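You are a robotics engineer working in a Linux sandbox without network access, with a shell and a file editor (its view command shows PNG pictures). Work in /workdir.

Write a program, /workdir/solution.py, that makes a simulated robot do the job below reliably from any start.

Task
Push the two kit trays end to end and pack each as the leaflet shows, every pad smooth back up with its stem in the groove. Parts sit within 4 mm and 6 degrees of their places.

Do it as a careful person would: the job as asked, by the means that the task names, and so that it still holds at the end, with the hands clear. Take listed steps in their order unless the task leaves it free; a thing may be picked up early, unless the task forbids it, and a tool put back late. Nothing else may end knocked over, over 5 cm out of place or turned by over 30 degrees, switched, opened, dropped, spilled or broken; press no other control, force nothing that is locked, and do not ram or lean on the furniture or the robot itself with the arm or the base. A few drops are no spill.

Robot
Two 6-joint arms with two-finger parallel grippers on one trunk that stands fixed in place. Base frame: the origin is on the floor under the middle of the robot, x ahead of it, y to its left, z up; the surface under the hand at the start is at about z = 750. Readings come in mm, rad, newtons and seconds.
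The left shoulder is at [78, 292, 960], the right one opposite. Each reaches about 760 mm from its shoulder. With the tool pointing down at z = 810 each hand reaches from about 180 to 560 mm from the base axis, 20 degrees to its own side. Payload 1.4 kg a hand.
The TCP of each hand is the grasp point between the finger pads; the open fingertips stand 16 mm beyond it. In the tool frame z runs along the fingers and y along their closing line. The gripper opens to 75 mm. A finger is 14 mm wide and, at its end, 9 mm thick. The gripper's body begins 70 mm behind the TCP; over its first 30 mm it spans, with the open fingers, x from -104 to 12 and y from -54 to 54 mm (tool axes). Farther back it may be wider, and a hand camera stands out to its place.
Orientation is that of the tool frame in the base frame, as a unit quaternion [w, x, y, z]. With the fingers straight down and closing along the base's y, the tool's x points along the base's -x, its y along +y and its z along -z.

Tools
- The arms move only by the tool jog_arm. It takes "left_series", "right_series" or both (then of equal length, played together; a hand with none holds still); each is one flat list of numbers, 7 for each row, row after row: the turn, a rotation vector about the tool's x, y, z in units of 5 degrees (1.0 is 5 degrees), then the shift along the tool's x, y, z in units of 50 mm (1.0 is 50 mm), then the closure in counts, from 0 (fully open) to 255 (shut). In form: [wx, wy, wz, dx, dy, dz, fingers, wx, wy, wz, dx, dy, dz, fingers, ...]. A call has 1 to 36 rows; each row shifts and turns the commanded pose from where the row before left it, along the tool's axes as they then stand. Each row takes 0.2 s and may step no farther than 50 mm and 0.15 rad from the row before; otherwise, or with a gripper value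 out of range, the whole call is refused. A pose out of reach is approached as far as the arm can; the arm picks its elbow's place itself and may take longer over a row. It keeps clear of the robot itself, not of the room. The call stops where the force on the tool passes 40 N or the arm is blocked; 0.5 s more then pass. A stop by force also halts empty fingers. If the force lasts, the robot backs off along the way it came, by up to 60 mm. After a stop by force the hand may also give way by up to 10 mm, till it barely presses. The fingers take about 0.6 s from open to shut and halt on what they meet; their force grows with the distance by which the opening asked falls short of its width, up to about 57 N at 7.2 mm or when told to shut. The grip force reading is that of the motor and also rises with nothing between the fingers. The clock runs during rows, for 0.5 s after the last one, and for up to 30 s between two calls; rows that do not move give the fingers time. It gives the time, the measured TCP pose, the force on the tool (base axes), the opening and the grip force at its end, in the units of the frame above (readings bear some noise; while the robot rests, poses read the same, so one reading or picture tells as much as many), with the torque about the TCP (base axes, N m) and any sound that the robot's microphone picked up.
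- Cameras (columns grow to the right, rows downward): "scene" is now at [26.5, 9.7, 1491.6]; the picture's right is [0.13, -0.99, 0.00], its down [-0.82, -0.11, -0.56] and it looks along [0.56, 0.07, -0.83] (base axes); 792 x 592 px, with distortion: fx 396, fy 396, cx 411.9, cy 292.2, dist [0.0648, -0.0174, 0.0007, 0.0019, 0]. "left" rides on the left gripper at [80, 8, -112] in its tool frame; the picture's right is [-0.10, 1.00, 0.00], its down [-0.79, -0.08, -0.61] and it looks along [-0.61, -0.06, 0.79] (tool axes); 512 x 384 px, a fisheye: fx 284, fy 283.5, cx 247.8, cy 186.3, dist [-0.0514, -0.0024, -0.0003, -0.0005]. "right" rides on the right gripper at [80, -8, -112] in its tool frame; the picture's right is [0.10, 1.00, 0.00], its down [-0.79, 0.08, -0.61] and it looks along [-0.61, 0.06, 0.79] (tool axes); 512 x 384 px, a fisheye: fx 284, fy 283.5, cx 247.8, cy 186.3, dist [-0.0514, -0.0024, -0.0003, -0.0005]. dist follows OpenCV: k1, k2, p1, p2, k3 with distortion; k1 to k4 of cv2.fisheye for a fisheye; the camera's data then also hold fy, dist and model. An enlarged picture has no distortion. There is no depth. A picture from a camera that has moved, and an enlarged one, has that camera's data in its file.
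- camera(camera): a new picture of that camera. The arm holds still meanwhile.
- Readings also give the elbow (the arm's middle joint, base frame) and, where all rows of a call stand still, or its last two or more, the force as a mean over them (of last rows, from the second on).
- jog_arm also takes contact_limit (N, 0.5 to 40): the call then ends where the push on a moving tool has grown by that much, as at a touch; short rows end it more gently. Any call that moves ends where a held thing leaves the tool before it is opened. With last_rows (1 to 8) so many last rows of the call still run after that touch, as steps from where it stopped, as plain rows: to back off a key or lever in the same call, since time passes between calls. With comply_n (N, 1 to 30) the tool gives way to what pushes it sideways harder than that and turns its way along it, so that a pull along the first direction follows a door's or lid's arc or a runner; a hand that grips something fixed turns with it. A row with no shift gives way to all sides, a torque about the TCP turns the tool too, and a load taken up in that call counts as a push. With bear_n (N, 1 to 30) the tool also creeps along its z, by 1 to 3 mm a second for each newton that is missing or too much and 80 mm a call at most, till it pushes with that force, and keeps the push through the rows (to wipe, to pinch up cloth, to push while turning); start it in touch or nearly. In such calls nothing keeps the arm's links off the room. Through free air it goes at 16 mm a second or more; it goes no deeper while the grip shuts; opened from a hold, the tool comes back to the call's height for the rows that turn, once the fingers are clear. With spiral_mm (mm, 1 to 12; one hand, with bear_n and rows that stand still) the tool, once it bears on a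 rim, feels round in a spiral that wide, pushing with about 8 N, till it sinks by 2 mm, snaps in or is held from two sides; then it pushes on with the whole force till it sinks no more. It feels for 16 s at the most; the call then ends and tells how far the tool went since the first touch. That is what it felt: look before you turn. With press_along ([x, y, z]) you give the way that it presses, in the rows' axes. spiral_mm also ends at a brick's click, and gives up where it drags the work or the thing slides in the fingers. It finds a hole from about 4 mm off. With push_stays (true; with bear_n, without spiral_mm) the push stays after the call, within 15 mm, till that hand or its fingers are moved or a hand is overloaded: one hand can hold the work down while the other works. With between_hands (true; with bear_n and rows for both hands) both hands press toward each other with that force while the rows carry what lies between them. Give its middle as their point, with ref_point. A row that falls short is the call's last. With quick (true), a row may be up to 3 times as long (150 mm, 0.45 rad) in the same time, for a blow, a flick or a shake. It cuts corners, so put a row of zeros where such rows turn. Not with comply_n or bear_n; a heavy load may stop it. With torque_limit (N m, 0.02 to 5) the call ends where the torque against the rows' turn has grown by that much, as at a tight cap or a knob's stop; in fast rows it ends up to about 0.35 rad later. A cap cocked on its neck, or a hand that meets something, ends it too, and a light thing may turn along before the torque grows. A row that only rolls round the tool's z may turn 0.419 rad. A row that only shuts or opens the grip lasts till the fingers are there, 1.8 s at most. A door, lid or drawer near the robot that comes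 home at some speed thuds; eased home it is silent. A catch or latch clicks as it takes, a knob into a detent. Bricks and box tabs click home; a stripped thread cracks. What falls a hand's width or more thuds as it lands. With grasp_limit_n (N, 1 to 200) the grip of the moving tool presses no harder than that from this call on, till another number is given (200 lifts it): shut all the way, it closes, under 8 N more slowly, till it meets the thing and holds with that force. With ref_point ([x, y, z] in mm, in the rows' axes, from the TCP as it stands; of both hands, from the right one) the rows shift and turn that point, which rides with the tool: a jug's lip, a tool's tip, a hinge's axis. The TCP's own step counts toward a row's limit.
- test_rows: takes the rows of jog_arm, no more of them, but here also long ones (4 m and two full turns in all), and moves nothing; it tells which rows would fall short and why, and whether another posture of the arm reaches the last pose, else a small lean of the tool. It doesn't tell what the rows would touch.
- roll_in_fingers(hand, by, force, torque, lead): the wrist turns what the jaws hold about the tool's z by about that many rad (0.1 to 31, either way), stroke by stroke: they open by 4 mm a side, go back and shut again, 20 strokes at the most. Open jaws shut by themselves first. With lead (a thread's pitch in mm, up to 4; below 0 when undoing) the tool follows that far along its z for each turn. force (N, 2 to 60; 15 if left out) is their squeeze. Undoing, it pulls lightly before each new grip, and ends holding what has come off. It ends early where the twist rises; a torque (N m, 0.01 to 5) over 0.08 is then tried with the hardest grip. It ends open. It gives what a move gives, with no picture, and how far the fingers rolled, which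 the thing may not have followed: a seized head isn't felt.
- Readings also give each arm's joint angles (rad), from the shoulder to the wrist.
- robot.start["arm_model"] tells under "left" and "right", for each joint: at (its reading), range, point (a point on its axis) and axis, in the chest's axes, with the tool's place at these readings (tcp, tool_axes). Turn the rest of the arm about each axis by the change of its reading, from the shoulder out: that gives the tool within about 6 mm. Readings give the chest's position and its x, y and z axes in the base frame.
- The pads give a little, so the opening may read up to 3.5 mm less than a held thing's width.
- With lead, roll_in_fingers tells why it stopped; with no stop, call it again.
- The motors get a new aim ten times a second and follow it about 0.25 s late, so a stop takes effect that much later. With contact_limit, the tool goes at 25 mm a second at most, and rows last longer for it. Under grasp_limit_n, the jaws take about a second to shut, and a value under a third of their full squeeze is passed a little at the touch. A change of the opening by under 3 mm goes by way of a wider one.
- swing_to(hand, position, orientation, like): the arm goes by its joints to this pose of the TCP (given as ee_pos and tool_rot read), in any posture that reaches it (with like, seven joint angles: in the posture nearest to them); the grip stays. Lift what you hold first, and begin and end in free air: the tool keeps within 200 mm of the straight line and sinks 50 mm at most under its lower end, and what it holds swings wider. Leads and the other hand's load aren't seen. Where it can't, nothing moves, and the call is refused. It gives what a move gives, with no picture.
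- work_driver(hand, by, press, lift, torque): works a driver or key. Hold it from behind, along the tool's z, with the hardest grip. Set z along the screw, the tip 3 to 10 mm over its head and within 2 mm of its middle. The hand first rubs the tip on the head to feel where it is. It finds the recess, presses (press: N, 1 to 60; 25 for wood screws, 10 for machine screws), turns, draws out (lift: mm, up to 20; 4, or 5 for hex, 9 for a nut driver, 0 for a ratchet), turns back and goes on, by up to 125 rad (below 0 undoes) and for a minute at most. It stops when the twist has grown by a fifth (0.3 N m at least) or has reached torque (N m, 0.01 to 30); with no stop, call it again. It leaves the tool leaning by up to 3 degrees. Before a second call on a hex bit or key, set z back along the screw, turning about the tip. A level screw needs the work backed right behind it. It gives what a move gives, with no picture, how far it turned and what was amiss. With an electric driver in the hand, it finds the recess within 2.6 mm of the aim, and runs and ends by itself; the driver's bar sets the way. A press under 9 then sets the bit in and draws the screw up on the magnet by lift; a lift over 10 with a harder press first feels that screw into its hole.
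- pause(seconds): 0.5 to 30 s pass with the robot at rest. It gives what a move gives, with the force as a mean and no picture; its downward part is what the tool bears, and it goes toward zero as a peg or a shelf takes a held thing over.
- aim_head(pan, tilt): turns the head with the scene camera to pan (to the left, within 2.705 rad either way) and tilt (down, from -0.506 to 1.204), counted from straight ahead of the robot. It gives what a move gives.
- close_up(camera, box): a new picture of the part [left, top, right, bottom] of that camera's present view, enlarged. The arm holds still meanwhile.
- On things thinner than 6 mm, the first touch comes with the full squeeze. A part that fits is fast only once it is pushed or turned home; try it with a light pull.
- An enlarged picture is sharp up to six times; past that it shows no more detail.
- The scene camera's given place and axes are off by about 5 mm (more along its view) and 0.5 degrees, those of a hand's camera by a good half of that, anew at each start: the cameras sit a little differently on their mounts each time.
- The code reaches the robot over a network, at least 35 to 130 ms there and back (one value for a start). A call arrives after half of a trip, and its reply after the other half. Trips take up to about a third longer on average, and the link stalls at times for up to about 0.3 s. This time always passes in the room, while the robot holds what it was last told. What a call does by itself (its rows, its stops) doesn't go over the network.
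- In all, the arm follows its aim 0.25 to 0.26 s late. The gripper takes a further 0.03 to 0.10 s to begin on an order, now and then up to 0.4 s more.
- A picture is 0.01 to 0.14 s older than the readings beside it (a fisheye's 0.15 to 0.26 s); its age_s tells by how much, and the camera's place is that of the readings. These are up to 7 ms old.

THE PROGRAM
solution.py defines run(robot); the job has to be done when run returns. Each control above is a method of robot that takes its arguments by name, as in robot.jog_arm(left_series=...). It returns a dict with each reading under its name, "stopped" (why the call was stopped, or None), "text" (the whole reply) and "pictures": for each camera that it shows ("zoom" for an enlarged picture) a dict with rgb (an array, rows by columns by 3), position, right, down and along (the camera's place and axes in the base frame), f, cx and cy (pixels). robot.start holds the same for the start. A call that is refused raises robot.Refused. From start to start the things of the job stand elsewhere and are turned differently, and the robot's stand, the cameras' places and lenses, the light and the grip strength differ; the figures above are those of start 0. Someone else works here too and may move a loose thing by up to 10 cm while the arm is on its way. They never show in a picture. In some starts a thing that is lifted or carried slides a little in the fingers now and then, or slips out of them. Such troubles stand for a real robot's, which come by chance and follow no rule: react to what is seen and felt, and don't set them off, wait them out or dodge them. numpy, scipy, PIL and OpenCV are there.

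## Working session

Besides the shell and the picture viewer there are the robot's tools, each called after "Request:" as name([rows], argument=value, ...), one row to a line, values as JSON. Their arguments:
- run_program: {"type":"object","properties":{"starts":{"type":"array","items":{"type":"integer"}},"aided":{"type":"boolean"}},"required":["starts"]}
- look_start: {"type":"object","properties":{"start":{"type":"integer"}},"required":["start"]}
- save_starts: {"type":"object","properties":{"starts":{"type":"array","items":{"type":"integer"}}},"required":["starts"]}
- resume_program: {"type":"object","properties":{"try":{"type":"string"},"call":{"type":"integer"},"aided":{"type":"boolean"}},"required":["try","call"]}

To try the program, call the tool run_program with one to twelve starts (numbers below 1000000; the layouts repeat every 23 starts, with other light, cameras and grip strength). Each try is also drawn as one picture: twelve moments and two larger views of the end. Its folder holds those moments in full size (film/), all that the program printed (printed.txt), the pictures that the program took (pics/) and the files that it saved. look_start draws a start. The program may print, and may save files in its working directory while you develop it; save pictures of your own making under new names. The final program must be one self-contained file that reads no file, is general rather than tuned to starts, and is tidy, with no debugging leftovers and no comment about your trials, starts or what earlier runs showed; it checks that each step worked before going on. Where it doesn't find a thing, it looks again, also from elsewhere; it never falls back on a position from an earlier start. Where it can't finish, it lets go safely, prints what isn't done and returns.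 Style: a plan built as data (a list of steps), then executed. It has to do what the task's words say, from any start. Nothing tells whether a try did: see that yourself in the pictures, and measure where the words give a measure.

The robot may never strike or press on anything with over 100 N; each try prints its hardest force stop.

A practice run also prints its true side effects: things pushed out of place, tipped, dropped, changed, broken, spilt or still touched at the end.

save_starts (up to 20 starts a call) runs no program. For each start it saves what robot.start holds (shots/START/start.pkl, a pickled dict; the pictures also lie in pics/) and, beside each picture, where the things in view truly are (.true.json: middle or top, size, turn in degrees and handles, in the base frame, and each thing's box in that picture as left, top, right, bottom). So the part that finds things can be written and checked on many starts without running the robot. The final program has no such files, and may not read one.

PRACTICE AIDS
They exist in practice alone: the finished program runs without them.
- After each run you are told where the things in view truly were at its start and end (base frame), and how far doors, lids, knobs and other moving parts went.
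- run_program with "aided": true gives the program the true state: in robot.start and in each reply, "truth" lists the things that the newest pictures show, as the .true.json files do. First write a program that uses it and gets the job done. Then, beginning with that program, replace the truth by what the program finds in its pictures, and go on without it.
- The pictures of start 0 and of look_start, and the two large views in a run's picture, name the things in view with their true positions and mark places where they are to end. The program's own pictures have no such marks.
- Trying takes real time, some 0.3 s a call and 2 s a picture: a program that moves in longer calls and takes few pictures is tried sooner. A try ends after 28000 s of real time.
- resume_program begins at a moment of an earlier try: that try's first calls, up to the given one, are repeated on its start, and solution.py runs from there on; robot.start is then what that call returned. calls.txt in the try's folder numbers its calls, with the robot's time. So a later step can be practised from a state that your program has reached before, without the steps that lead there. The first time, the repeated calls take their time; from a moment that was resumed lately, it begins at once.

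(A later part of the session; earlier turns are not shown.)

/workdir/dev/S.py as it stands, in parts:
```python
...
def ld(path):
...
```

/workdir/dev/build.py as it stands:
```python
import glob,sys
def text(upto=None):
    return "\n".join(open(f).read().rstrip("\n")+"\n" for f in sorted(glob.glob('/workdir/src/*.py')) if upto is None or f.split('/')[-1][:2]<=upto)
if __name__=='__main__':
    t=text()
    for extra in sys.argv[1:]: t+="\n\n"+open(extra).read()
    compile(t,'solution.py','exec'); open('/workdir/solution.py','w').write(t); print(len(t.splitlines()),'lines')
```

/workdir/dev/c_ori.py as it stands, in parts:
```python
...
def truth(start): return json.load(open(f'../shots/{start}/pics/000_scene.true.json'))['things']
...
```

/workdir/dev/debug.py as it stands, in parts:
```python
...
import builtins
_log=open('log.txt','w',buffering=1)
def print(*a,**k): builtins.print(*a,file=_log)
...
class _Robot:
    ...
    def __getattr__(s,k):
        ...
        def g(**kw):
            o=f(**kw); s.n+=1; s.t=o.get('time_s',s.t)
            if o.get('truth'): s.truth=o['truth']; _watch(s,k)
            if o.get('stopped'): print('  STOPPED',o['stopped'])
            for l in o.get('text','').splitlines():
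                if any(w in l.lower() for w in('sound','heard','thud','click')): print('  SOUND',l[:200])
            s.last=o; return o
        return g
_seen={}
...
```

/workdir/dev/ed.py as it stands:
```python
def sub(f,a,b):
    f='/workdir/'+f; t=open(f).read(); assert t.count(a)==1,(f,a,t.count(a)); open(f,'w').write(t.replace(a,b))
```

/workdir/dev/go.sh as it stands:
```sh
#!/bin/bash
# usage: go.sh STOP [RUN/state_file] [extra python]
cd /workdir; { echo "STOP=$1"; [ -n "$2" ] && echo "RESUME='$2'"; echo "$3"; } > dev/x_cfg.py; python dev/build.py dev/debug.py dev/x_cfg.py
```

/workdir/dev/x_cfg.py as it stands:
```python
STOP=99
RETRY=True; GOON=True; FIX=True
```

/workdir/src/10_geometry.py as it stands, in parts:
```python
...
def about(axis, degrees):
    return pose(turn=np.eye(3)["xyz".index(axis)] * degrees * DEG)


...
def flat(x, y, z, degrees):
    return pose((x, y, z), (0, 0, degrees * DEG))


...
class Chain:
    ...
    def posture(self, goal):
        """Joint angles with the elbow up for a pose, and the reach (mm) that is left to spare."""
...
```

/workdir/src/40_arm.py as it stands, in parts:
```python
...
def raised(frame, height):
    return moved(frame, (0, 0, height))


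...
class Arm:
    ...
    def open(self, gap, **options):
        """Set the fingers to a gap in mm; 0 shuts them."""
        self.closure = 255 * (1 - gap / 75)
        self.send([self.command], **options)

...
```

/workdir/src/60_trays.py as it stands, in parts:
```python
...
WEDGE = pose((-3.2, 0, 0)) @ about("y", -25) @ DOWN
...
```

View /workdir/v/a.png

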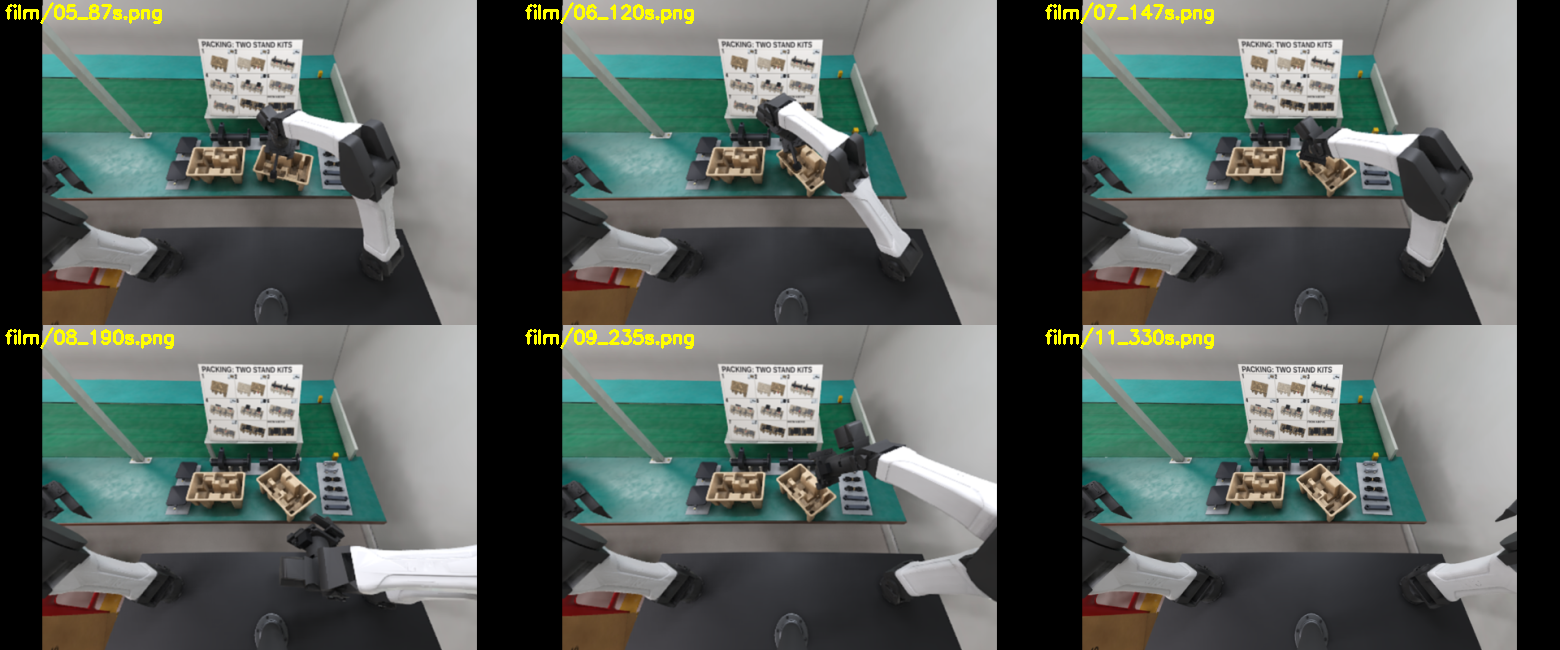

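```bash
cd /workdir/dev && cat S.py | head -50; cat mock.py | head -70
```

```text
import sys,glob,pickle,json,time,os
sys.path.insert(0,'/workdir/dev')
for _f in sorted(glob.glob('/workdir/src/*.py')): exec(compile(open(_f).read(),_f,'exec'))
from cam import load,tile,save
np.set_printoptions(precision=2,suppress=True,linewidth=170)
class Stub:
    def __init__(s,start,side,pic):
        s.side=side; s.chain=Chain(start,side); s.read(start); s.load=0
        s.mount=inverse(s.chain.forward(s.angles))@View(pic).given
    def read(s,r): s.angles=np.array(r[s.side+'_joint angles'])[Chain.JOINTS]
    def weight(s,a): return s.chain.weight(a,0)
def draw(view,items,gam=.6,scale=1,color=(255,0,0)):
    im=(255*(view.rgb/255.)**gam).astype('u1')
    if scale!=1: im=cv2.resize(im,None,fx=scale,fy=scale,interpolation=cv2.INTER_CUBIC)
    im=np.ascontiguousarray(im)
    for k,(shape,rel) in enumerate(items):
        if carry(rel,shape.middle)[2]<20: continue
        px=edges(view,shape,rel,[o for j,o in enumerate(items) if j!=k])[1]
        for p in px: cv2.circle(im,tuple((((p+.5)*scale-.5)*16).astype(int)),14,color,-1,cv2.LINE_AA,4)
    return im
def drawworld(w,view,**k): return draw(view,[(t.shape,w.relative(view,t)) for t in w.things],**k)
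def ortho(v,rel,o,ex,ey,ur,vr,S=6,gam=.6,grid=5):
    U,V=np.meshgrid(np.arange(ur[0],ur[1],1/S),np.arange(vr[1],vr[0],-1/S)); P=np.array(o)+U[...,None]*np.array(ex)+V[...,None]*np.array(ey)
    uv=v.pixels(carry(rel,P)).astype('f4'); im=(255*(cv2.remap(v.rgb,uv[...,0],uv[...,1],cv2.INTER_CUBIC)/255.)**gam).astype('u1')
    if grid:
      for u in range(int(ur[0]//grid*grid),int(ur[1]),grid):
        for w in range(int(vr[0]//grid*grid),int(vr[1]),grid): cv2.circle(im,(int((u-ur[0])*S),int((vr[1]-w)*S)),1,(255,0,0) if u==0 or w==0 else (255,255,0) if u%25==0 or w%25==0 else (0,255,255),-1)
    return im
def ld(path):
    G=globals()
    class U(pickle.Unpickler):
        def persistent_load(s,k): return None if k=='@robot' else G[k]
        def find_class(s,m,n): return G[n] if n in G and not m.startswith('numpy') else super().find_class(m,n)
    b=U(open('/workdir/runs/'+path,'rb')).load()
    for a in b.arms:
        if not isinstance(a.load,tuple): a.load=NO_LOAD
        c=a.chain; c.twists=np.zeros((6,4,4)); c.twists[:,:3,:3]=np.cross(np.eye(3),c.axes[:,None]); c.twists[:,:3,3]=np.cross(c.points,c.axes)
    return b
def six(f): return np.round(to_six(f)/sigmas(1,1),1).tolist()
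def resid(v,shape,rel,others=()):
    pts,px,n,j=edges(v,shape,rel,list(others)); scale=v.focal[0]/np.linalg.norm(carry(rel,pts),axis=1)
    gap,c=nearest_edge(v.tone(shape.tone),px,n,max(3,round(1.2*scale.mean()))); return pts,gap/scale,c
def pic(run,name,arm=None):
    v=View(load(f'/workdir/runs/{run}/pics/{name}'),arm)
    if arm: arm.reading=v.given@inverse(arm.mount); arm.angles=arm.chain.posture(arm.reading)[0]
    return v
"""kinematic mock: perfect vision, ideal joints"""
from S import *
import sys,traceback
G=globals()
def things_of(n):
    out=[]
    for f in glob.glob(f'/workdir/shots/{n}/pics/*.true.json'):
        for t in json.load(open(f))['things']:
            if not any(u['name']==t['name'] and u['centre']==t['centre'] for u in out): out.append(t)
    return out
MID={'tray':(0,0,51),'post':(7.5,0,1),'link':(0,0,8),'pad':(-11,0,4),'pouch':(0,0,15),'cable':(3.5,1.7,8.5)}
NAME={'tray':'kit tray','post':'kit post','link':'kit link arm','pad':'kit charging pad','pouch':'kit screw pouch','cable':'kit cable bundle'}
def frame(kind,t):
    h=t['yaw']+(90 if kind in('tray','link','pad') else 0)
    f=flat(*t['centre'],h)@pose(-np.array(MID[kind],float)); f[2,3]=KINDS[kind].height; return f
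class Robot:
    class Refused(Exception): pass
    def __init__(s,n): s.start=pickle.load(open(f'/workdir/shots/{n}/start.pkl','rb')); s.T=things_of(n); s.rows=0; s.calls=0; s.low=[]
    def aim_head(s,**k): pass
    def camera(s,camera): return s.start
LOG=[]
def send(self,commands,**o):
    r=self.robot; r.rows+=len(commands)+1; r.calls+=1
    for c in commands:
        sp=self.chain.posture(c)[1]
        if sp<-3: LOG.append(f'path short {self.side} {sp:.0f} at {c[:3,3].round()}'); break
    self.command=self.reading=commands[-1]; self.angles=self.chain.posture(self.reading)[0]
    self.gap=75*(1-self.closure/255)
    if 'grasp_limit_n' in o: self.gap=WIDTH[0]-.5
    elif self.closure>254 and any(t.holder is self and t.kind for t in self.world.things): self.gap=WIDTH[0]-.5
WIDTH=[0]
Arm.send=send; Arm.droop=lambda s,r:np.zeros(6); Friction.lead=lambda s,w:np.zeros(6); Friction.learn=lambda *a:None; Friction.way=lambda s,l:np.zeros(6)
Sight.look=lambda s,arm,*things:[True]*len(things)
def find(s,things,*a,**k):
    kind=things[0].kind
    for th,t in zip(things,[t for t in s.robot.T if t['name']==NAME[kind.name]]): s.world.put(th,frame(kind.name,t),kind.spread)
    return [t for t in things if t.frame is None]
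Sight.find=find
_pick=pick_up; _push=push
def pick_up(bench,part,grip,*a):
    WIDTH[0]=PACKING[part.kind.name].width
    LOG.append(f'{part.kind.name}:{grip.arm.side[0]}{grip.room:.0f}/{-to_six(grip.hold@inverse(DOWN)@about("z",0))[4]/DEG:.0f}'); return _pick(bench,part,grip,*a)
def push(*a):
    LOG.append('p'); return _push(*a)
import S; S.pick_up=pick_up; S.push=push
def one(n,hook=None):
    LOG.clear(); r=Robot(n); b=Bench(r)
    for i,st in enumerate(PLAN):
        if hook: hook(b,i)
        try: st.action(b,*st.arguments)
        except Trouble as e:
            tb=traceback.extract_tb(sys.exc_info()[2]); LOG.append(f'\n   FAIL {st.what}: {e} @'+'>'.join(f'{f.name}:{f.lineno}' for f in tb[1:-1])+'\n')
            if i<3: break
            for t in b.world.things[:]:
                if t.holder and t.kind: b.world.drop(t); b.packed[t]=b.trays[0]
            b.use(None)
    print(n,'calls',r.calls,'rows',r.rows,' '.join(LOG),flush=True); return b
if __name__=='__main__':
    for n in (map(int,sys.argv[1:]) if sys.argv[1:] else range(23)): one(n)
```

```bash
cd /workdir/dev && python - <<'E'
from S import *
b=ld('039_start18/state_1_41.pkl')
a=b.right
print('range',a.chain.range.T)
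L=[json.loads(l) for l in open('/workdir/runs/039_start18/truth.jsonl')]
for l in L:
    if 55<l[0]<90: print(l[0],l[3][0], [ (t[1],t[2]) for t in l[2] if t[0]=='kit tray'][:1])
start=flat(427,-64,750,129)
for flip in (0,180):
  for turn in np.linspace(0,-149,8):
    for h in (0,65):
        f=raised(start@about('z',turn)@flat(-10,-21.7,100,flip)@WEDGE,h)
        ang,sp=a.chain.posture(f)
        print(flip,round(turn),h,ang,round(sp),end=' | ')
    print()
E
```

```text
range [[-2.58 -1.54  0.03 -1.54  0.03 -2.06]
 [ 3.02  2.06  3.05  1.54  3.11  2.06]]
56 [62.3, [431.5, -42.2, 915.6, 22.2, 153.8, -5.3]] [([424.0, -57.0, 801.0], 74.0)]
60 [62.3, [439.1, -48.1, 851.8, 60.0, 144.7, -12.6]] [([428.0, -59.0, 801.0], 67.0)]
62 [62.3, [442.0, -61.7, 853.1, 95.4, 127.1, -21.1]] [([427.0, -64.0, 801.0], 39.0)]
64 [62.3, [441.0, -51.3, 912.5, 68.3, 141.2, -15.0]] [([427.0, -64.0, 801.0], 39.0)]
67 [62.3, [440.1, -62.2, 920.7, -83.3, 144.1, -5.8]] [([427.0, -64.0, 801.0], 39.0)]
84 [62.3, [208.1, -124.7, 888.5, 20.8, 118.6, -33.7]] [([427.0, -64.0, 801.0], 39.0)]
85 [62.3, [208.3, -124.8, 888.5, 20.8, 118.6, -33.7]] [([427.0, -64.0, 801.0], 39.0)]
86 [62.3, [208.3, -124.8, 888.6, 20.8, 118.6, -33.7]] [([427.0, -64.0, 801.0], 39.0)]
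87 [62.3, [208.3, -124.8, 888.6, 20.8, 118.6, -33.6]] [([427.0, -64.0, 801.0], 39.0)]
88 [62.3, [208.3, -124.8, 888.6, 20.8, 118.6, -33.7]] [([427.0, -64.0, 801.0], 39.0)]
89 [62.3, [208.3, -124.8, 888.6, 20.8, 118.6, -33.7]] [([427.0, -64.0, 801.0], 39.0)]
0 0 0 [ 0.48  0.87  1.09  1.27  1.14 -1.79] 46 | 0 0 65 [ 0.48  0.86  0.85  1.53  1.14 -1.79] 2 | 
0 -21 0 [ 0.46  0.74  1.31  1.01  1.14 -1.4 ] 72 | 0 -21 65 [ 0.46  0.71  1.12  1.25  1.14 -1.4 ] 49 | 
0 -43 0 [ 0.46  0.63  1.51  0.77  1.2  -1.01] 101 | 0 -43 65 [ 0.46  0.57  1.34  1.    1.2  -1.01] 76 | 
0 -64 0 [ 0.47  0.54  1.67  0.58  1.31 -0.62] 126 | 0 -64 65 [ 0.47  0.47  1.51  0.81  1.31 -0.62] 100 | 
0 -85 0 [ 0.5   0.48  1.78  0.47  1.46 -0.24] 145 | 0 -85 65 [ 0.5   0.4   1.62  0.7   1.46 -0.24] 118 | 
0 -106 0 [0.54 0.44 1.83 0.44 1.63 0.13] 154 | 0 -106 65 [0.54 0.36 1.67 0.68 1.63 0.13] 127 | 
0 -128 0 [0.58 0.45 1.82 0.5  1.8  0.52] 152 | 0 -128 65 [0.58 0.37 1.66 0.74 1.8  0.52] 124 | 
0 -149 0 [0.63 0.49 1.74 0.66 1.93 0.93] 138 | 0 -149 65 [0.63 0.42 1.58 0.89 1.93 0.93] 111 | 
180 0 0 [0.63 0.79 1.23 1.1  2.01 1.51] 62 | 180 0 65 [0.63 0.76 1.02 1.33 2.01 1.51] 39 | 
180 -21 0 [0.61 0.88 1.07 1.33 1.99 1.9 ] 32 | 180 -21 65 [0.61 0.88 0.82 1.58 1.99 1.9 ] -9 | 
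180 -43 0 [0.58 0.96 0.93 1.52 1.91 2.27] -41 | 180 -43 65 [0.58 0.99 0.62 1.81 1.91 2.27] -54 | 
180 -64 0 [0.56 1.01 0.86 1.65 1.8  2.61] -110 | 180 -64 65 [0.56 1.07 0.48 1.97 1.8  2.61] -110 | 
180 -85 0 [0.54 1.   0.87 1.7  1.67 2.93] -175 | 180 -85 65 [0.54 1.06 0.5  2.01 1.67 2.93] -175 | 
180 -106 0 [ 0.52  0.96  0.95  1.67  1.52 -3.03] -194 | 180 -106 65 [ 0.52  0.98  0.66  1.94  1.52 -3.03] -194 | 
180 -128 0 [ 0.5   0.89  1.07  1.57  1.37 -2.7 ] -128 | 180 -128 65 [ 0.5   0.88  0.83  1.82  1.37 -2.7 ] -128 | 
180 -149 0 [ 0.5   0.8   1.22  1.42  1.25 -2.34] -57 | 180 -149 65 [ 0.5   0.77  1.02  1.65  1.25 -2.34] -57 | 
```

```bash
cd /workdir/dev && python - <<'E'
from ed import sub
sub('debug.py',"""            s.last=o; return o
""","""            if k=='jog_arm':
                side='left' if 'left_series' in kw else 'right'
                _moves.write(f"{s.n} t{s.t:.1f} {side[0]} rows {len(kw[side+'_series'])//7} q {np.round(o[side+'_joint angles'],2).tolist()} p {o[side+'_ee_pos']} gap {o[side+'_finger_gap']} F {o[side+'_force']} | {o['text'].splitlines()[0][:230]}\\n")
            s.last=o; return o
""")
sub('debug.py',"_log=open('log.txt','w',buffering=1)","_log=open('log.txt','w',buffering=1); _moves=open('moves.txt','w',buffering=1)")
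E
cat ed.py; cd ..; dev/go.sh 2 039_start18/state_1_41.pkl ""
```

```text
def sub(f,a,b):
    f='/workdir/'+f; t=open(f).read(); assert t.count(a)==1,(f,a,t.count(a)); open(f,'w').write(t.replace(a,b))
1646 linesTraceback (most recent call last):
  File "<stdin>", line 2, in <module>
  File "/workdir/dev/ed.py", line 2, in sub
    f='/workdir/'+f; t=open(f).read(); assert t.count(a)==1,(f,a,t.count(a)); open(f,'w').write(t.replace(a,b))
                       ~~~~^^^
FileNotFoundError: [Errno 2] No such file or directory: '/workdir/debug.py'
```

Request:
resume_program(try="039_start18", call=41, aided=true)

```text
start 18: the program ran to its end; ended at 180 s after 45 calls; force stops 0; side effects: none; picture: runs/040_start18/film.png
truly, at the start (base frame, mm): kit post middle [618.0, 199.0, 804.0], turned 0.0 degrees; kit link arm middle [376.0, -300.0, 764.0], turned -91.0 degrees; kit charging pad middle [418.0, 419.0, 788.0], turned -87.0 degrees; kit screw pouch middle [581.0, -310.0, 771.0], turned -93.0 degrees; kit cable bundle middle [474.0, -305.0, 764.0], turned -95.0 degrees; kit tray middle [438.0, -61.0, 801.0], turned 73.0 degrees; kit post middle [618.0, -46.0, 804.0], turned 0.0 degrees; kit link arm middle [424.0, -302.0, 764.0], turned -94.0 degrees; kit charging pad middle [563.0, 419.0, 788.0], turned -92.0 degrees; kit screw pouch middle [631.0, -313.0, 771.0], turned -93.0 degrees; kit cable bundle middle [530.0, -308.0, 764.0], turned -92.0 degrees; kit tray middle [438.0, 230.0, 801.0], turned -90.0 degrees; small parts board middle [496.0, -306.0, 759.0], turned -93.0 degrees; pad rest middle [491.0, 419.0, 767.0], turned -90.0 degrees; post rest middle [608.0, 75.0, 775.0], turned -90.0 degrees
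truly, at the end (base frame, mm): kit post middle [618.0, 199.0, 804.0], turned 0.0 degrees; kit link arm middle [376.0, -300.0, 764.0], turned -91.0 degrees; kit charging pad middle [418.0, 419.0, 788.0], turned -87.0 degrees; kit screw pouch middle [581.0, -310.0, 771.0], turned -93.0 degrees; kit cable bundle middle [474.0, -305.0, 764.0], turned -95.0 degrees; kit tray middle [427.0, -64.0, 801.0], turned 38.0 degrees; kit post middle [618.0, -46.0, 804.0], turned 0.0 degrees; kit link arm middle [424.0, -302.0, 764.0], turned -94.0 degrees; kit charging pad middle [563.0, 419.0, 788.0], turned -92.0 degrees; kit screw pouch middle [631.0, -313.0, 771.0], turned -93.0 degrees; kit cable bundle middle [530.0, -308.0, 764.0], turned -92.0 degrees; kit tray middle [438.0, 230.0, 801.0], turned -90.0 degrees; small parts board middle [496.0, -306.0, 759.0], turned -93.0 degrees; pad rest middle [491.0, 419.0, 767.0], turned -90.0 degrees
FAILED turn the trays the same way round
== end call 86 t 180 real 126
```

```bash
cd /workdir/dev && python - <<'E'
from ed import sub
sub('dev/debug.py',"""            s.last=o; return o
""","""            if k=='jog_arm':
                side='left' if 'left_series' in kw else 'right'
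                _moves.write(f"{s.n} t{s.t:.1f} {side[0]} rows {len(kw[side+'_series'])//7} q {np.round(o[side+'_joint angles'],2).tolist()} p {o[side+'_ee_pos']} gap {o[side+'_finger_gap']} F {o[side+'_force']} | {o['text'].splitlines()[0][:230]}\\n")
            s.last=o; return o
""")
sub('dev/debug.py',"_log=open('log.txt','w',buffering=1)","_log=open('log.txt','w',buffering=1); _moves=open('moves.txt','w',buffering=1)")
E
cd ..; dev/go.sh 2 039_start18/state_1_41.pkl ""
```

```text
1649 lines
```

Request:
resume_program(try="039_start18", call=41, aided=true)

```text
start 18: the program ran to its end; ended at 180 s after 47 calls; force stops 0; side effects: none; picture: runs/041_start18/film.png
truly, at the start (base frame, mm): kit post middle [618.0, 199.0, 804.0], turned 0.0 degrees; kit link arm middle [376.0, -300.0, 764.0], turned -91.0 degrees; kit charging pad middle [418.0, 419.0, 788.0], turned -87.0 degrees; kit screw pouch middle [581.0, -310.0, 771.0], turned -93.0 degrees; kit cable bundle middle [474.0, -305.0, 764.0], turned -95.0 degrees; kit tray middle [438.0, -61.0, 801.0], turned 73.0 degrees; kit post middle [618.0, -46.0, 804.0], turned 0.0 degrees; kit link arm middle [424.0, -302.0, 764.0], turned -94.0 degrees; kit charging pad middle [563.0, 419.0, 788.0], turned -92.0 degrees; kit screw pouch middle [631.0, -313.0, 771.0], turned -93.0 degrees; kit cable bundle middle [530.0, -308.0, 764.0], turned -92.0 degrees; kit tray middle [438.0, 230.0, 801.0], turned -90.0 degrees; small parts board middle [496.0, -306.0, 759.0], turned -93.0 degrees; pad rest middle [491.0, 419.0, 767.0], turned -90.0 degrees; post rest middle [608.0, 75.0, 775.0], turned -90.0 degrees
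truly, at the end (base frame, mm): kit post middle [618.0, 199.0, 804.0], turned 0.0 degrees; kit link arm middle [376.0, -300.0, 764.0], turned -91.0 degrees; kit charging pad middle [418.0, 419.0, 788.0], turned -87.0 degrees; kit screw pouch middle [581.0, -310.0, 771.0], turned -93.0 degrees; kit cable bundle middle [474.0, -305.0, 764.0], turned -95.0 degrees; kit tray middle [426.0, -63.0, 801.0], turned 39.0 degrees; kit post middle [618.0, -46.0, 804.0], turned 0.0 degrees; kit link arm middle [424.0, -302.0, 764.0], turned -94.0 degrees; kit charging pad middle [563.0, 419.0, 788.0], turned -92.0 degrees; kit screw pouch middle [631.0, -313.0, 771.0], turned -93.0 degrees; kit cable bundle middle [530.0, -308.0, 764.0], turned -92.0 degrees; kit tray middle [438.0, 230.0, 801.0], turned -90.0 degrees; small parts board middle [496.0, -306.0, 759.0], turned -93.0 degrees; post rest middle [608.0, 75.0, 775.0], turned -90.0 degrees; pad rest middle [491.0, 419.0, 767.0], turned -90.0 degrees
FAILED turn the trays the same way round
== end call 88 t 180 real 93
```

```bash
cd /workdir; sed -n '12,26p' runs/041_start18/moves.txt | cut -c1-330
```

```text
61 t92.4 r rows 12 q [0.66, 0.74, 0.0, 1.3, 1.01, 1.97, 1.4] p [440.1, -38.6, 854.4] gap 62.6 F [-3.7, -2.4, 0.4] | time_s: 92.4
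63 t95.7 r rows 12 q [0.63, 0.86, 0.0, 1.08, 1.31, 1.95, 1.92] p [443.4, -50.4, 855.0] gap 62.4 F [-4.1, -3.5, 0.5] | time_s: 95.7
65 t100.3 r rows 18 q [0.65, 0.74, 0.0, 1.06, 1.3, 1.97, 1.51] p [439.3, -42.6, 913.5] gap 62.5 F [-0.6, -0.8, -1.6] | time_s: 100.3
67 t105.8 r rows 36 q [0.59, 1.01, 0.0, 0.59, 1.5, 1.71, 0.51] p [445.6, -44.2, 912.3] gap 62.5 F [-6.7, -3.7, -2.2] | time_s: 105.8
68 t110.4 r rows 20 q [0.65, 0.69, 0.0, 1.15, 1.07, 1.69, -0.33] p [442.3, -52.6, 916.1] gap 62.5 F [3.1, 2.6, 1.5] | time_s: 110.4
70 t112.6 r rows 36 q [0.69, 0.98, 0.0, 0.63, 1.51, 1.96, 0.46] p [436.8, -47.0, 919.5] gap 62.5 F [-2.6, -3.0, -0.7] | time_s: 112.6
71 t119.6 r rows 32 q [0.69, 0.6, 0.0, 1.41, 0.83, 1.8, -0.33] p [437.2, -56.4, 894.3] gap 62.5 F [2.9, 2.3, 0.7] | time_s: 119.6
72 t121.8 r rows 36 q [0.76, 1.0, 0.0, 0.69, 1.52, 2.19, 0.7] p [432.6, -49.0, 909.1] gap 62.5 F [-4.6, -5.5, -1.5] | time_s: 121.8
73 t128.8 r rows 32 q [0.76, 0.54, 0.0, 1.52, 0.7, 2.06, -0.21] p [435.8, -59.1, 903.9] gap 62.5 F [4.6, 4.0, 0.1] | time_s: 128.8
74 t130.7 r rows 36 q [0.83, 1.0, 0.0, 0.75, 1.52, 2.4, 0.77] p [427.8, -48.1, 912.9] gap 62.5 F [-5.3, -9.3, -1.9] | time_s: 130.7
75 t138.4 r rows 36 q [0.77, 0.41, 0.0, 1.77, 0.4, 2.0, -0.56] p [439.4, -56.7, 906.1] gap 62.5 F [1.9, 2.9, 0.0] | time_s: 138.4
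76 t140.4 r rows 7 q [0.77, 0.39, 0.0, 1.81, 0.36, 1.98, -0.61] p [440.1, -57.0, 906.1] gap 62.5 F [1.2, 2.9, 0.9] | time_s: 140.4
77 t142.7 r rows 36 q [0.92, 1.02, 0.0, 0.87, 1.53, 2.69, 0.87] p [421.2, -46.2, 916.5] gap 62.5 F [-3.3, -8.1, -0.1] | time_s: 142.7
78 t148.8 r rows 28 q [0.92, 0.46, 0.0, 1.91, 0.1, 2.49, -0.37] p [427.3, -52.3, 912.0] gap 62.5 F [-0.1, 3.3, 1.0] | time_s: 148.8
79 t150.7 r rows 36 q [0.97, 1.03, 0.0, 0.99, 1.51, 2.92, 1.0] p [423.5, -45.0, 917.5] gap 62.5 F [-1.8, -6.7, 0.0] | time_s: 150.7
```

```bash
cd /workdir; cat > solution.py <<'E'
def run(robot):
    rows=[0,0,0,-0.6,0,0,0]*12+[0,0,0,0.6,0,0,0]*3
    for i in range(2):
        r=robot.jog_arm(right_series=rows if i==0 else [0,0,0,0.2,0,0,0])
        print({k:v for k,v in r.items() if k not in('pictures','truth','text') and not k.startswith('left') and not k.startswith('chest')})
        print([l for l in r['text'].splitlines() if not l.startswith(('left_','right_','chest','truth'))])
E
```

```text
(no output)
```

Request:
run_program(starts=[18], aided=true)

```text
start 18: the program ran to its end; ended at 2 s after 2 calls; force stops 0; side effects: none; picture: runs/042_start18/film.png
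truly, at the start (base frame, mm): kit post middle [618.0, 199.0, 804.0], turned 0.0 degrees; kit link arm middle [376.0, -300.0, 764.0], turned -91.0 degrees; kit charging pad middle [418.0, 419.0, 788.0], turned -87.0 degrees; kit screw pouch middle [581.0, -310.0, 771.0], turned -93.0 degrees; kit cable bundle middle [474.0, -305.0, 764.0], turned -95.0 degrees; kit tray middle [438.0, -61.0, 801.0], turned 73.0 degrees; kit post middle [618.0, -46.0, 804.0], turned 0.0 degrees; kit link arm middle [424.0, -302.0, 764.0], turned -94.0 degrees; kit charging pad middle [563.0, 419.0, 788.0], turned -92.0 degrees; kit screw pouch middle [631.0, -313.0, 771.0], turned -93.0 degrees; kit cable bundle middle [530.0, -308.0, 764.0], turned -92.0 degrees; kit tray middle [438.0, 230.0, 801.0], turned -90.0 degrees; small parts board middle [496.0, -306.0, 759.0], turned -93.0 degrees; pad rest middle [491.0, 419.0, 767.0], turned -90.0 degrees; post rest middle [608.0, 75.0, 775.0], turned -90.0 degrees
truly, at the end (base frame, mm): kit post middle [618.0, 199.0, 804.0], turned 0.0 degrees; kit link arm middle [376.0, -300.0, 764.0], turned -91.0 degrees; kit charging pad middle [418.0, 419.0, 788.0], turned -87.0 degrees; kit screw pouch middle [581.0, -310.0, 771.0], turned -93.0 degrees; kit cable bundle middle [474.0, -305.0, 764.0], turned -95.0 degrees; kit tray middle [438.0, -61.0, 801.0], turned 73.0 degrees; kit post middle [618.0, -46.0, 804.0], turned 0.0 degrees; kit link arm middle [424.0, -302.0, 764.0], turned -94.0 degrees; kit charging pad middle [563.0, 419.0, 788.0], turned -92.0 degrees; kit screw pouch middle [631.0, -313.0, 771.0], turned -93.0 degrees; kit cable bundle middle [530.0, -308.0, 764.0], turned -92.0 degrees; kit tray middle [438.0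, 230.0, 801.0], turned -90.0 degrees; small parts board middle [496.0, -306.0, 759.0], turned -93.0 degrees; pad rest middle [491.0, 419.0, 767.0], turned -90.0 degrees; post rest middle [608.0, 75.0, 775.0], turned -90.0 degrees
{'stopped': None, 'time_s': 1.2, 'right_ee_pos': [360.4, -429.1, 1015.2], 'right_tool_rot': [0.004, 0.001, 1.0, -0.006], 'right_force': [-2.9, 0.7, -1.5], 'right_ft_torque': [-0.03, -0.02, 0.02], 'right_finger_gap': 75.1, 'right_grasp_force': 0.1, 'right_joint angles': [-0.354, 0.38, 0.0, 1.229, 1.522, 1.58, -0.353], 'right_elbow': [170.1, -339.3, 1203.0], 'right hand out of reach, approached as far as the arm can': 'row 3 (row 3: joint 4 at its end (1 is at the shoulder); short by 11.0 mm and 0.0 rad)', "right joints allow a turn about the tool's z of": [2.443, -1.745], 'head pan, tilt': [0.126, 1.009]}
['time_s: 1.2', 'right hand out of reach, approached as far as the arm can: row 3 (row 3: joint 4 at its end (1 is at the shoulder); short by 11.0 mm and 0.0 rad)', "right joints allow a turn about the tool's z of: [2.443, -1.745]", 'head pan, tilt: [0.126, 1.009]']
{'stopped': None, 'time_s': 1.9, 'right_ee_pos': [354.6, -428.5, 1010.9], 'right_tool_rot': [-0.006, 0.003, 1.0, -0.003], 'right_force': [5.8, -1.8, 2.6], 'right_ft_torque': [0.01, 0.04, 0.0], 'right_finger_gap': 75.1, 'right_grasp_force': 0.1, 'right_joint angles': [-0.36, 0.372, 0.0, 1.26, 1.518, 1.58, -0.354], 'right_elbow': [170.7, -341.5, 1205.9], "right joints allow a turn about the tool's z of": [2.443, -1.745], 'head pan, tilt': [0.126, 1.009]}
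['time_s: 1.9', "right joints allow a turn about the tool's z of: [2.443, -1.745]", 'head pan, tilt: [0.126, 1.009]']
```

```bash
cd /workdir; for s in 0 1 5 6 9 17; do echo "#### $s"; grep -E "MOVED|STOPPED|SOUND|^pack|^push|^find|FAILED|VISION" runs/039_start$s/log.txt | cut -c1-175 | head -32; done
```

```text
#### 0
  MOVED call 93 kit tray [420. 163. 813.] -> [420. 167. 801.] yaw -93.0 tilt 0 z [750.0, 853.0]
  MOVED call 230 kit post [425. 151. 906.] -> [428. 149. 805.] yaw -1.0 tilt 90 z [758.0, 852.0]
pack a post into the right tray: post 2 does not go down into its place
pack a post into the right tray: post 2 does not go down into its place
pack a post into the right tray: post 2 does not go down into its place
  MOVED call 467 kit post [428. -84. 905.] -> [432. -81. 805.] yaw -1.0 tilt 90 z [757.0, 852.0]
  MOVED call 499 kit link arm [ 382. -103.  874.] -> [ 380. -105.  861.] yaw -91.0 tilt 0 z [852.0, 869.0]
  MOVED call 534 kit link arm [472. 108. 865.] -> [473. 108. 832.] yaw -91.0 tilt 0 z [824.0, 840.0]
  MOVED call 595 kit link arm [ 473. -126.  867.] -> [ 474. -129.  832.] yaw -91.0 tilt 0 z [824.0, 840.0]
pack a pad into the left tray: pad 1 is not where it was
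  MOVED call 629 kit charging pad [431. 122. 871.] -> [434. 122. 849.] yaw -90.0 tilt 0 z [845.0, 853.0]
  MOVED call 659 kit charging pad [ 433. -115.  868.] -> [ 437. -115.  853.] yaw -91.0 tilt 4 z [845.0, 861.0]
  MOVED call 690 kit screw pouch [404.  74. 880.] -> [401.  70. 833.] yaw -1.0 tilt 90 z [802.0, 864.0]
  MOVED call 725 kit screw pouch [ 400. -162.  877.] -> [ 401. -162.  836.] yaw -1.0 tilt 89 z [810.0, 861.0]
pack a cable into the left tray: cable 1 is not seen in the fingers
pack a cable into the left tray: the right arm can't reach there
pack a cable into the left tray: the right arm can't reach there
pack a cable into the left tray: the right arm can't reach there
FAILED pack a cable into the left tray
  SOUND heard: thud, thud
  MOVED call 746 kit cable bundle [ 231. -559.  986.] -> [ 236. -562.    8.] yaw -44.0 tilt 0 z [0.0, 17.0]
  MOVED call 771 kit cable bundle [443.   4. 872.] -> [448.   4. 828.] yaw -1.0 tilt 11 z [811.0, 844.0]
#### 1
  MOVED call 139 kit post [386. 132. 903.] -> [388. 130. 805.] yaw 0.0 tilt 90 z [757.0, 852.0]
  MOVED call 189 kit post [ 383. -104.  895.] -> [ 389. -103.  805.] yaw 0.0 tilt 90 z [758.0, 852.0]
  MOVED call 227 kit link arm [433.  87. 864.] -> [437.  89. 832.] yaw -90.0 tilt 0 z [823.0, 840.0]
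  MOVED call 252 kit link arm [ 433. -145.  866.] -> [ 434. -144.  832.] yaw -90.0 tilt 0 z [823.0, 840.0]
  MOVED call 277 kit charging pad [391. 102. 869.] -> [396. 104. 849.] yaw -90.0 tilt 0 z [845.0, 853.0]
  MOVED call 310 kit charging pad [ 389. -133.  868.] -> [ 394. -134.  849.] yaw -89.0 tilt 0 z [845.0, 853.0]
  MOVED call 342 kit screw pouch [368.  55. 881.] -> [365.  54. 834.] yaw 0.0 tilt 90 z [806.0, 862.0]
  MOVED call 367 kit screw pouch [ 363. -181.  878.] -> [ 362. -183.  834.] yaw 0.0 tilt 90 z [806.0, 861.0]
  MOVED call 393 kit cable bundle [ 402. -132.  876.] -> [ 402. -132.  862.] yaw 2.0 tilt 0 z [853.0, 870.0]
  MOVED call 411 kit cable bundle [404. 219. 874.] -> [408. 218. 828.] yaw 1.0 tilt 11 z [811.0, 844.0]
  MOVED call 437 kit cable bundle [402. -16. 871.] -> [406. -17. 828.] yaw 2.0 tilt 11 z [811.0, 845.0]
#### 5
VISION fixed pouch 2 [True]
  MOVED call 136 kit post [332. 107. 909.] -> [334. 108. 805.] yaw -3.0 tilt 90 z [757.0, 852.0]
  MOVED call 164 kit post [ 328. -128.  904.] -> [ 329. -125.  805.] yaw -2.0 tilt 90 z [758.0, 852.0]
  MOVED call 190 kit link arm [381.  63. 868.] -> [380.  62. 832.] yaw -92.0 tilt 0 z [823.0, 840.0]
  MOVED call 236 kit link arm [ 373. -172.  865.] -> [ 373. -173.  832.] yaw -91.0 tilt 0 z [824.0, 840.0]
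pack a pad into the left tray: the left hand did not get to its place
pack a pad into the left tray: the left hand did not get to its place
pack a pad into the left tray: the left hand did not get to its place
pack a pad into the left tray: the left hand did not get to its place
FAILED pack a pad into the left tray
pack a pad into the right tray: the left hand did not get to its place
pack a pad into the right tray: the left hand did not get to its place
pack a pad into the right tray: the left hand did not get to its place
pack a pad into the right tray: the left hand did not get to its place
FAILED pack a pad into the right tray
  MOVED call 375 kit screw pouch [310.  31. 882.] -> [306.  30. 836.] yaw -3.0 tilt 90 z [811.0, 860.0]
pack a pouch into the right tray: the right hand did not get to its place
pack a pouch into the right tray: pouch 1 is not where it was
pack a pouch into the right tray: pouch 1 is not where it was
pack a pouch into the right tray: pouch 1 is not where it was
FAILED pack a pouch into the right tray
pack a cable into the left tray: cable 2 is not where it was
  MOVED call 436 kit cable bundle [348.  82. 876.] -> [348.  80. 841.] yaw -2.0 tilt 18 z [819.0, 864.0]
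pack a cable into the left tray: cable 2 is not where it was
pack a cable into the left tray: cable 2 was not found
pack a cable into the left tray: cable 2 was not found
FAILED pack a cable into the left tray
  MOVED call 466 kit cable bundle [347. -41. 873.] -> [349. -44. 828.] yaw 2.0 tilt 11 z [811.0, 845.0]
#### 6
VISION fixed pouch 2 [True]
  MOVED call 176 kit post [383. 108. 912.] -> [385. 109. 805.] yaw -3.0 tilt 90 z [757.0, 852.0]
  MOVED call 212 kit post [ 375. -126.  904.] -> [ 378. -125.  805.] yaw -3.0 tilt 90 z [759.0, 851.0]
  MOVED call 239 kit link arm [427.  64. 865.] -> [432.  63. 832.] yaw -92.0 tilt 0 z [824.0, 840.0]
  MOVED call 284 kit link arm [ 421. -172.  863.] -> [ 422. -173.  832.] yaw -93.0 tilt 0 z [824.0, 840.0]
  MOVED call 310 kit charging pad [388.  80. 871.] -> [392.  81. 849.] yaw -92.0 tilt 0 z [845.0, 853.0]
  MOVED call 346 kit charging pad [ 379. -157.  869.] -> [ 383. -159.  854.] yaw -92.0 tilt 5 z [845.0, 863.0]
  MOVED call 372 kit screw pouch [359.  33. 880.] -> [359.  32. 835.] yaw -5.0 tilt 92 z [809.0, 861.0]
  MOVED call 405 kit tray [ 379. -129.  801.] -> [ 385. -129.  801.] yaw -89.0 tilt 0 z [750.0, 853.0]
  MOVED call 405 kit post [ 379. -126.  805.] -> [ 385. -126.  805.] yaw 1.0 tilt 90 z [757.0, 852.0]
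  MOVED call 405 kit link arm [ 422. -173.  832.] -> [ 430. -171.  832.] yaw -90.0 tilt 0 z [824.0, 840.0]
  MOVED call 405 kit charging pad [ 383. -159.  854.] -> [ 391. -157.  849.] yaw -90.0 tilt 0 z [845.0, 853.0]
  MOVED call 422 kit link arm [ 430. -171.  832.] -> [ 424. -175.  832.] yaw -93.0 tilt 0 z [823.0, 840.0]
  MOVED call 422 kit charging pad [ 391. -157.  849.] -> [ 385. -160.  849.] yaw -93.0 tilt 0 z [845.0, 853.0]
  MOVED call 422 kit screw pouch [ 354. -208.  877.] -> [ 351. -207.  834.] yaw -4.0 tilt 91 z [806.0, 862.0]
  MOVED call 451 kit cable bundle [ 396. -156.  877.] -> [ 397. -158.  862.] yaw -3.0 tilt 0 z [853.0, 870.0]
  MOVED call 474 kit cable bundle [408. 199. 868.] -> [408. 199. 827.] yaw -2.0 tilt 11 z [811.0, 844.0]
  MOVED call 501 kit cable bundle [395. -42. 872.] -> [399. -46. 828.] yaw -1.0 tilt 12 z [811.0, 845.0]
#### 9
  MOVED call 143 kit post [383. 155. 903.] -> [387. 153. 805.] yaw 1.0 tilt 90 z [758.0, 852.0]
  MOVED call 170 kit post [392. -82. 906.] -> [394. -82. 805.] yaw 3.0 tilt 90 z [758.0, 852.0]
  MOVED call 193 kit link arm [431. 111. 864.] -> [433. 112. 832.] yaw -88.0 tilt 0 z [824.0, 840.0]
  MOVED call 222 kit link arm [ 439. -123.  868.] -> [ 445. -125.  832.] yaw -87.0 tilt 0 z [824.0, 840.0]
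  MOVED call 249 kit charging pad [388. 125. 870.] -> [393. 124. 849.] yaw -88.0 tilt 0 z [845.0, 853.0]
  MOVED call 281 kit charging pad [ 398. -112.  869.] -> [ 403. -112.  849.] yaw -88.0 tilt 0 z [845.0, 853.0]
pack a pouch into the left tray: pouch 2 does not go down into its place
  MOVED call 390 kit screw pouch [366.  74. 881.] -> [367.  71. 835.] yaw 1.0 tilt 90 z [809.0, 861.0]
  MOVED call 427 kit screw pouch [ 374. -160.  877.] -> [ 374. -164.  834.] yaw 3.0 tilt 90 z [808.0, 861.0]
  MOVED call 453 kit cable bundle [ 411. -110.  879.] -> [ 412. -109.  862.] yaw 2.0 tilt 0 z [853.0, 870.0]
  MOVED call 472 kit cable bundle [400. 241. 877.] -> [397. 243. 838.] yaw 1.0 tilt 32 z [806.0, 869.0]
  MOVED call 498 kit cable bundle [405.   5. 873.] -> [407.   5. 828.] yaw 7.0 tilt 11 z [810.0, 845.0]
#### 17
  MOVED call 143 kit post [432. 151. 909.] -> [435. 152. 805.] yaw 0.0 tilt 90 z [757.0, 852.0]
  MOVED call 169 kit post [439. -84. 906.] -> [441. -83. 805.] yaw 0.0 tilt 90 z [759.0, 851.0]
  MOVED call 196 kit link arm [479. 108. 868.] -> [480. 109. 832.] yaw -90.0 tilt 0 z [824.0, 840.0]
  MOVED call 219 kit link arm [ 483. -124.  866.] -> [ 486. -128.  832.] yaw -90.0 tilt 0 z [823.0, 840.0]
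  MOVED call 245 kit charging pad [438. 122. 871.] -> [441. 124. 849.] yaw -89.0 tilt 0 z [845.0, 853.0]
  MOVED call 272 kit charging pad [ 441. -114.  869.] -> [ 448. -113.  852.] yaw -89.0 tilt 4 z [844.0, 860.0]
pack a pouch into the left tray: pouch 2 does not go down into its place
  MOVED call 355 kit screw pouch [415.  74. 882.] -> [412.  73. 834.] yaw 1.0 tilt 90 z [809.0, 860.0]
  MOVED call 383 kit screw pouch [ 419. -165.  875.] -> [ 415. -165.  834.] yaw 1.0 tilt 90 z [805.0, 862.0]
  MOVED call 412 kit cable bundle [ 453. -114.  877.] -> [ 455. -111.  865.] yaw 0.0 tilt 4 z [854.0, 877.0]
  MOVED call 436 kit cable bundle [448. 240. 873.] -> [452. 238. 828.] yaw 1.0 tilt 11 z [811.0, 845.0]
  MOVED call 467 kit cable bundle [450.   4. 871.] -> [457.  -1. 828.] yaw 5.0 tilt 11 z [810.0, 845.0]
```

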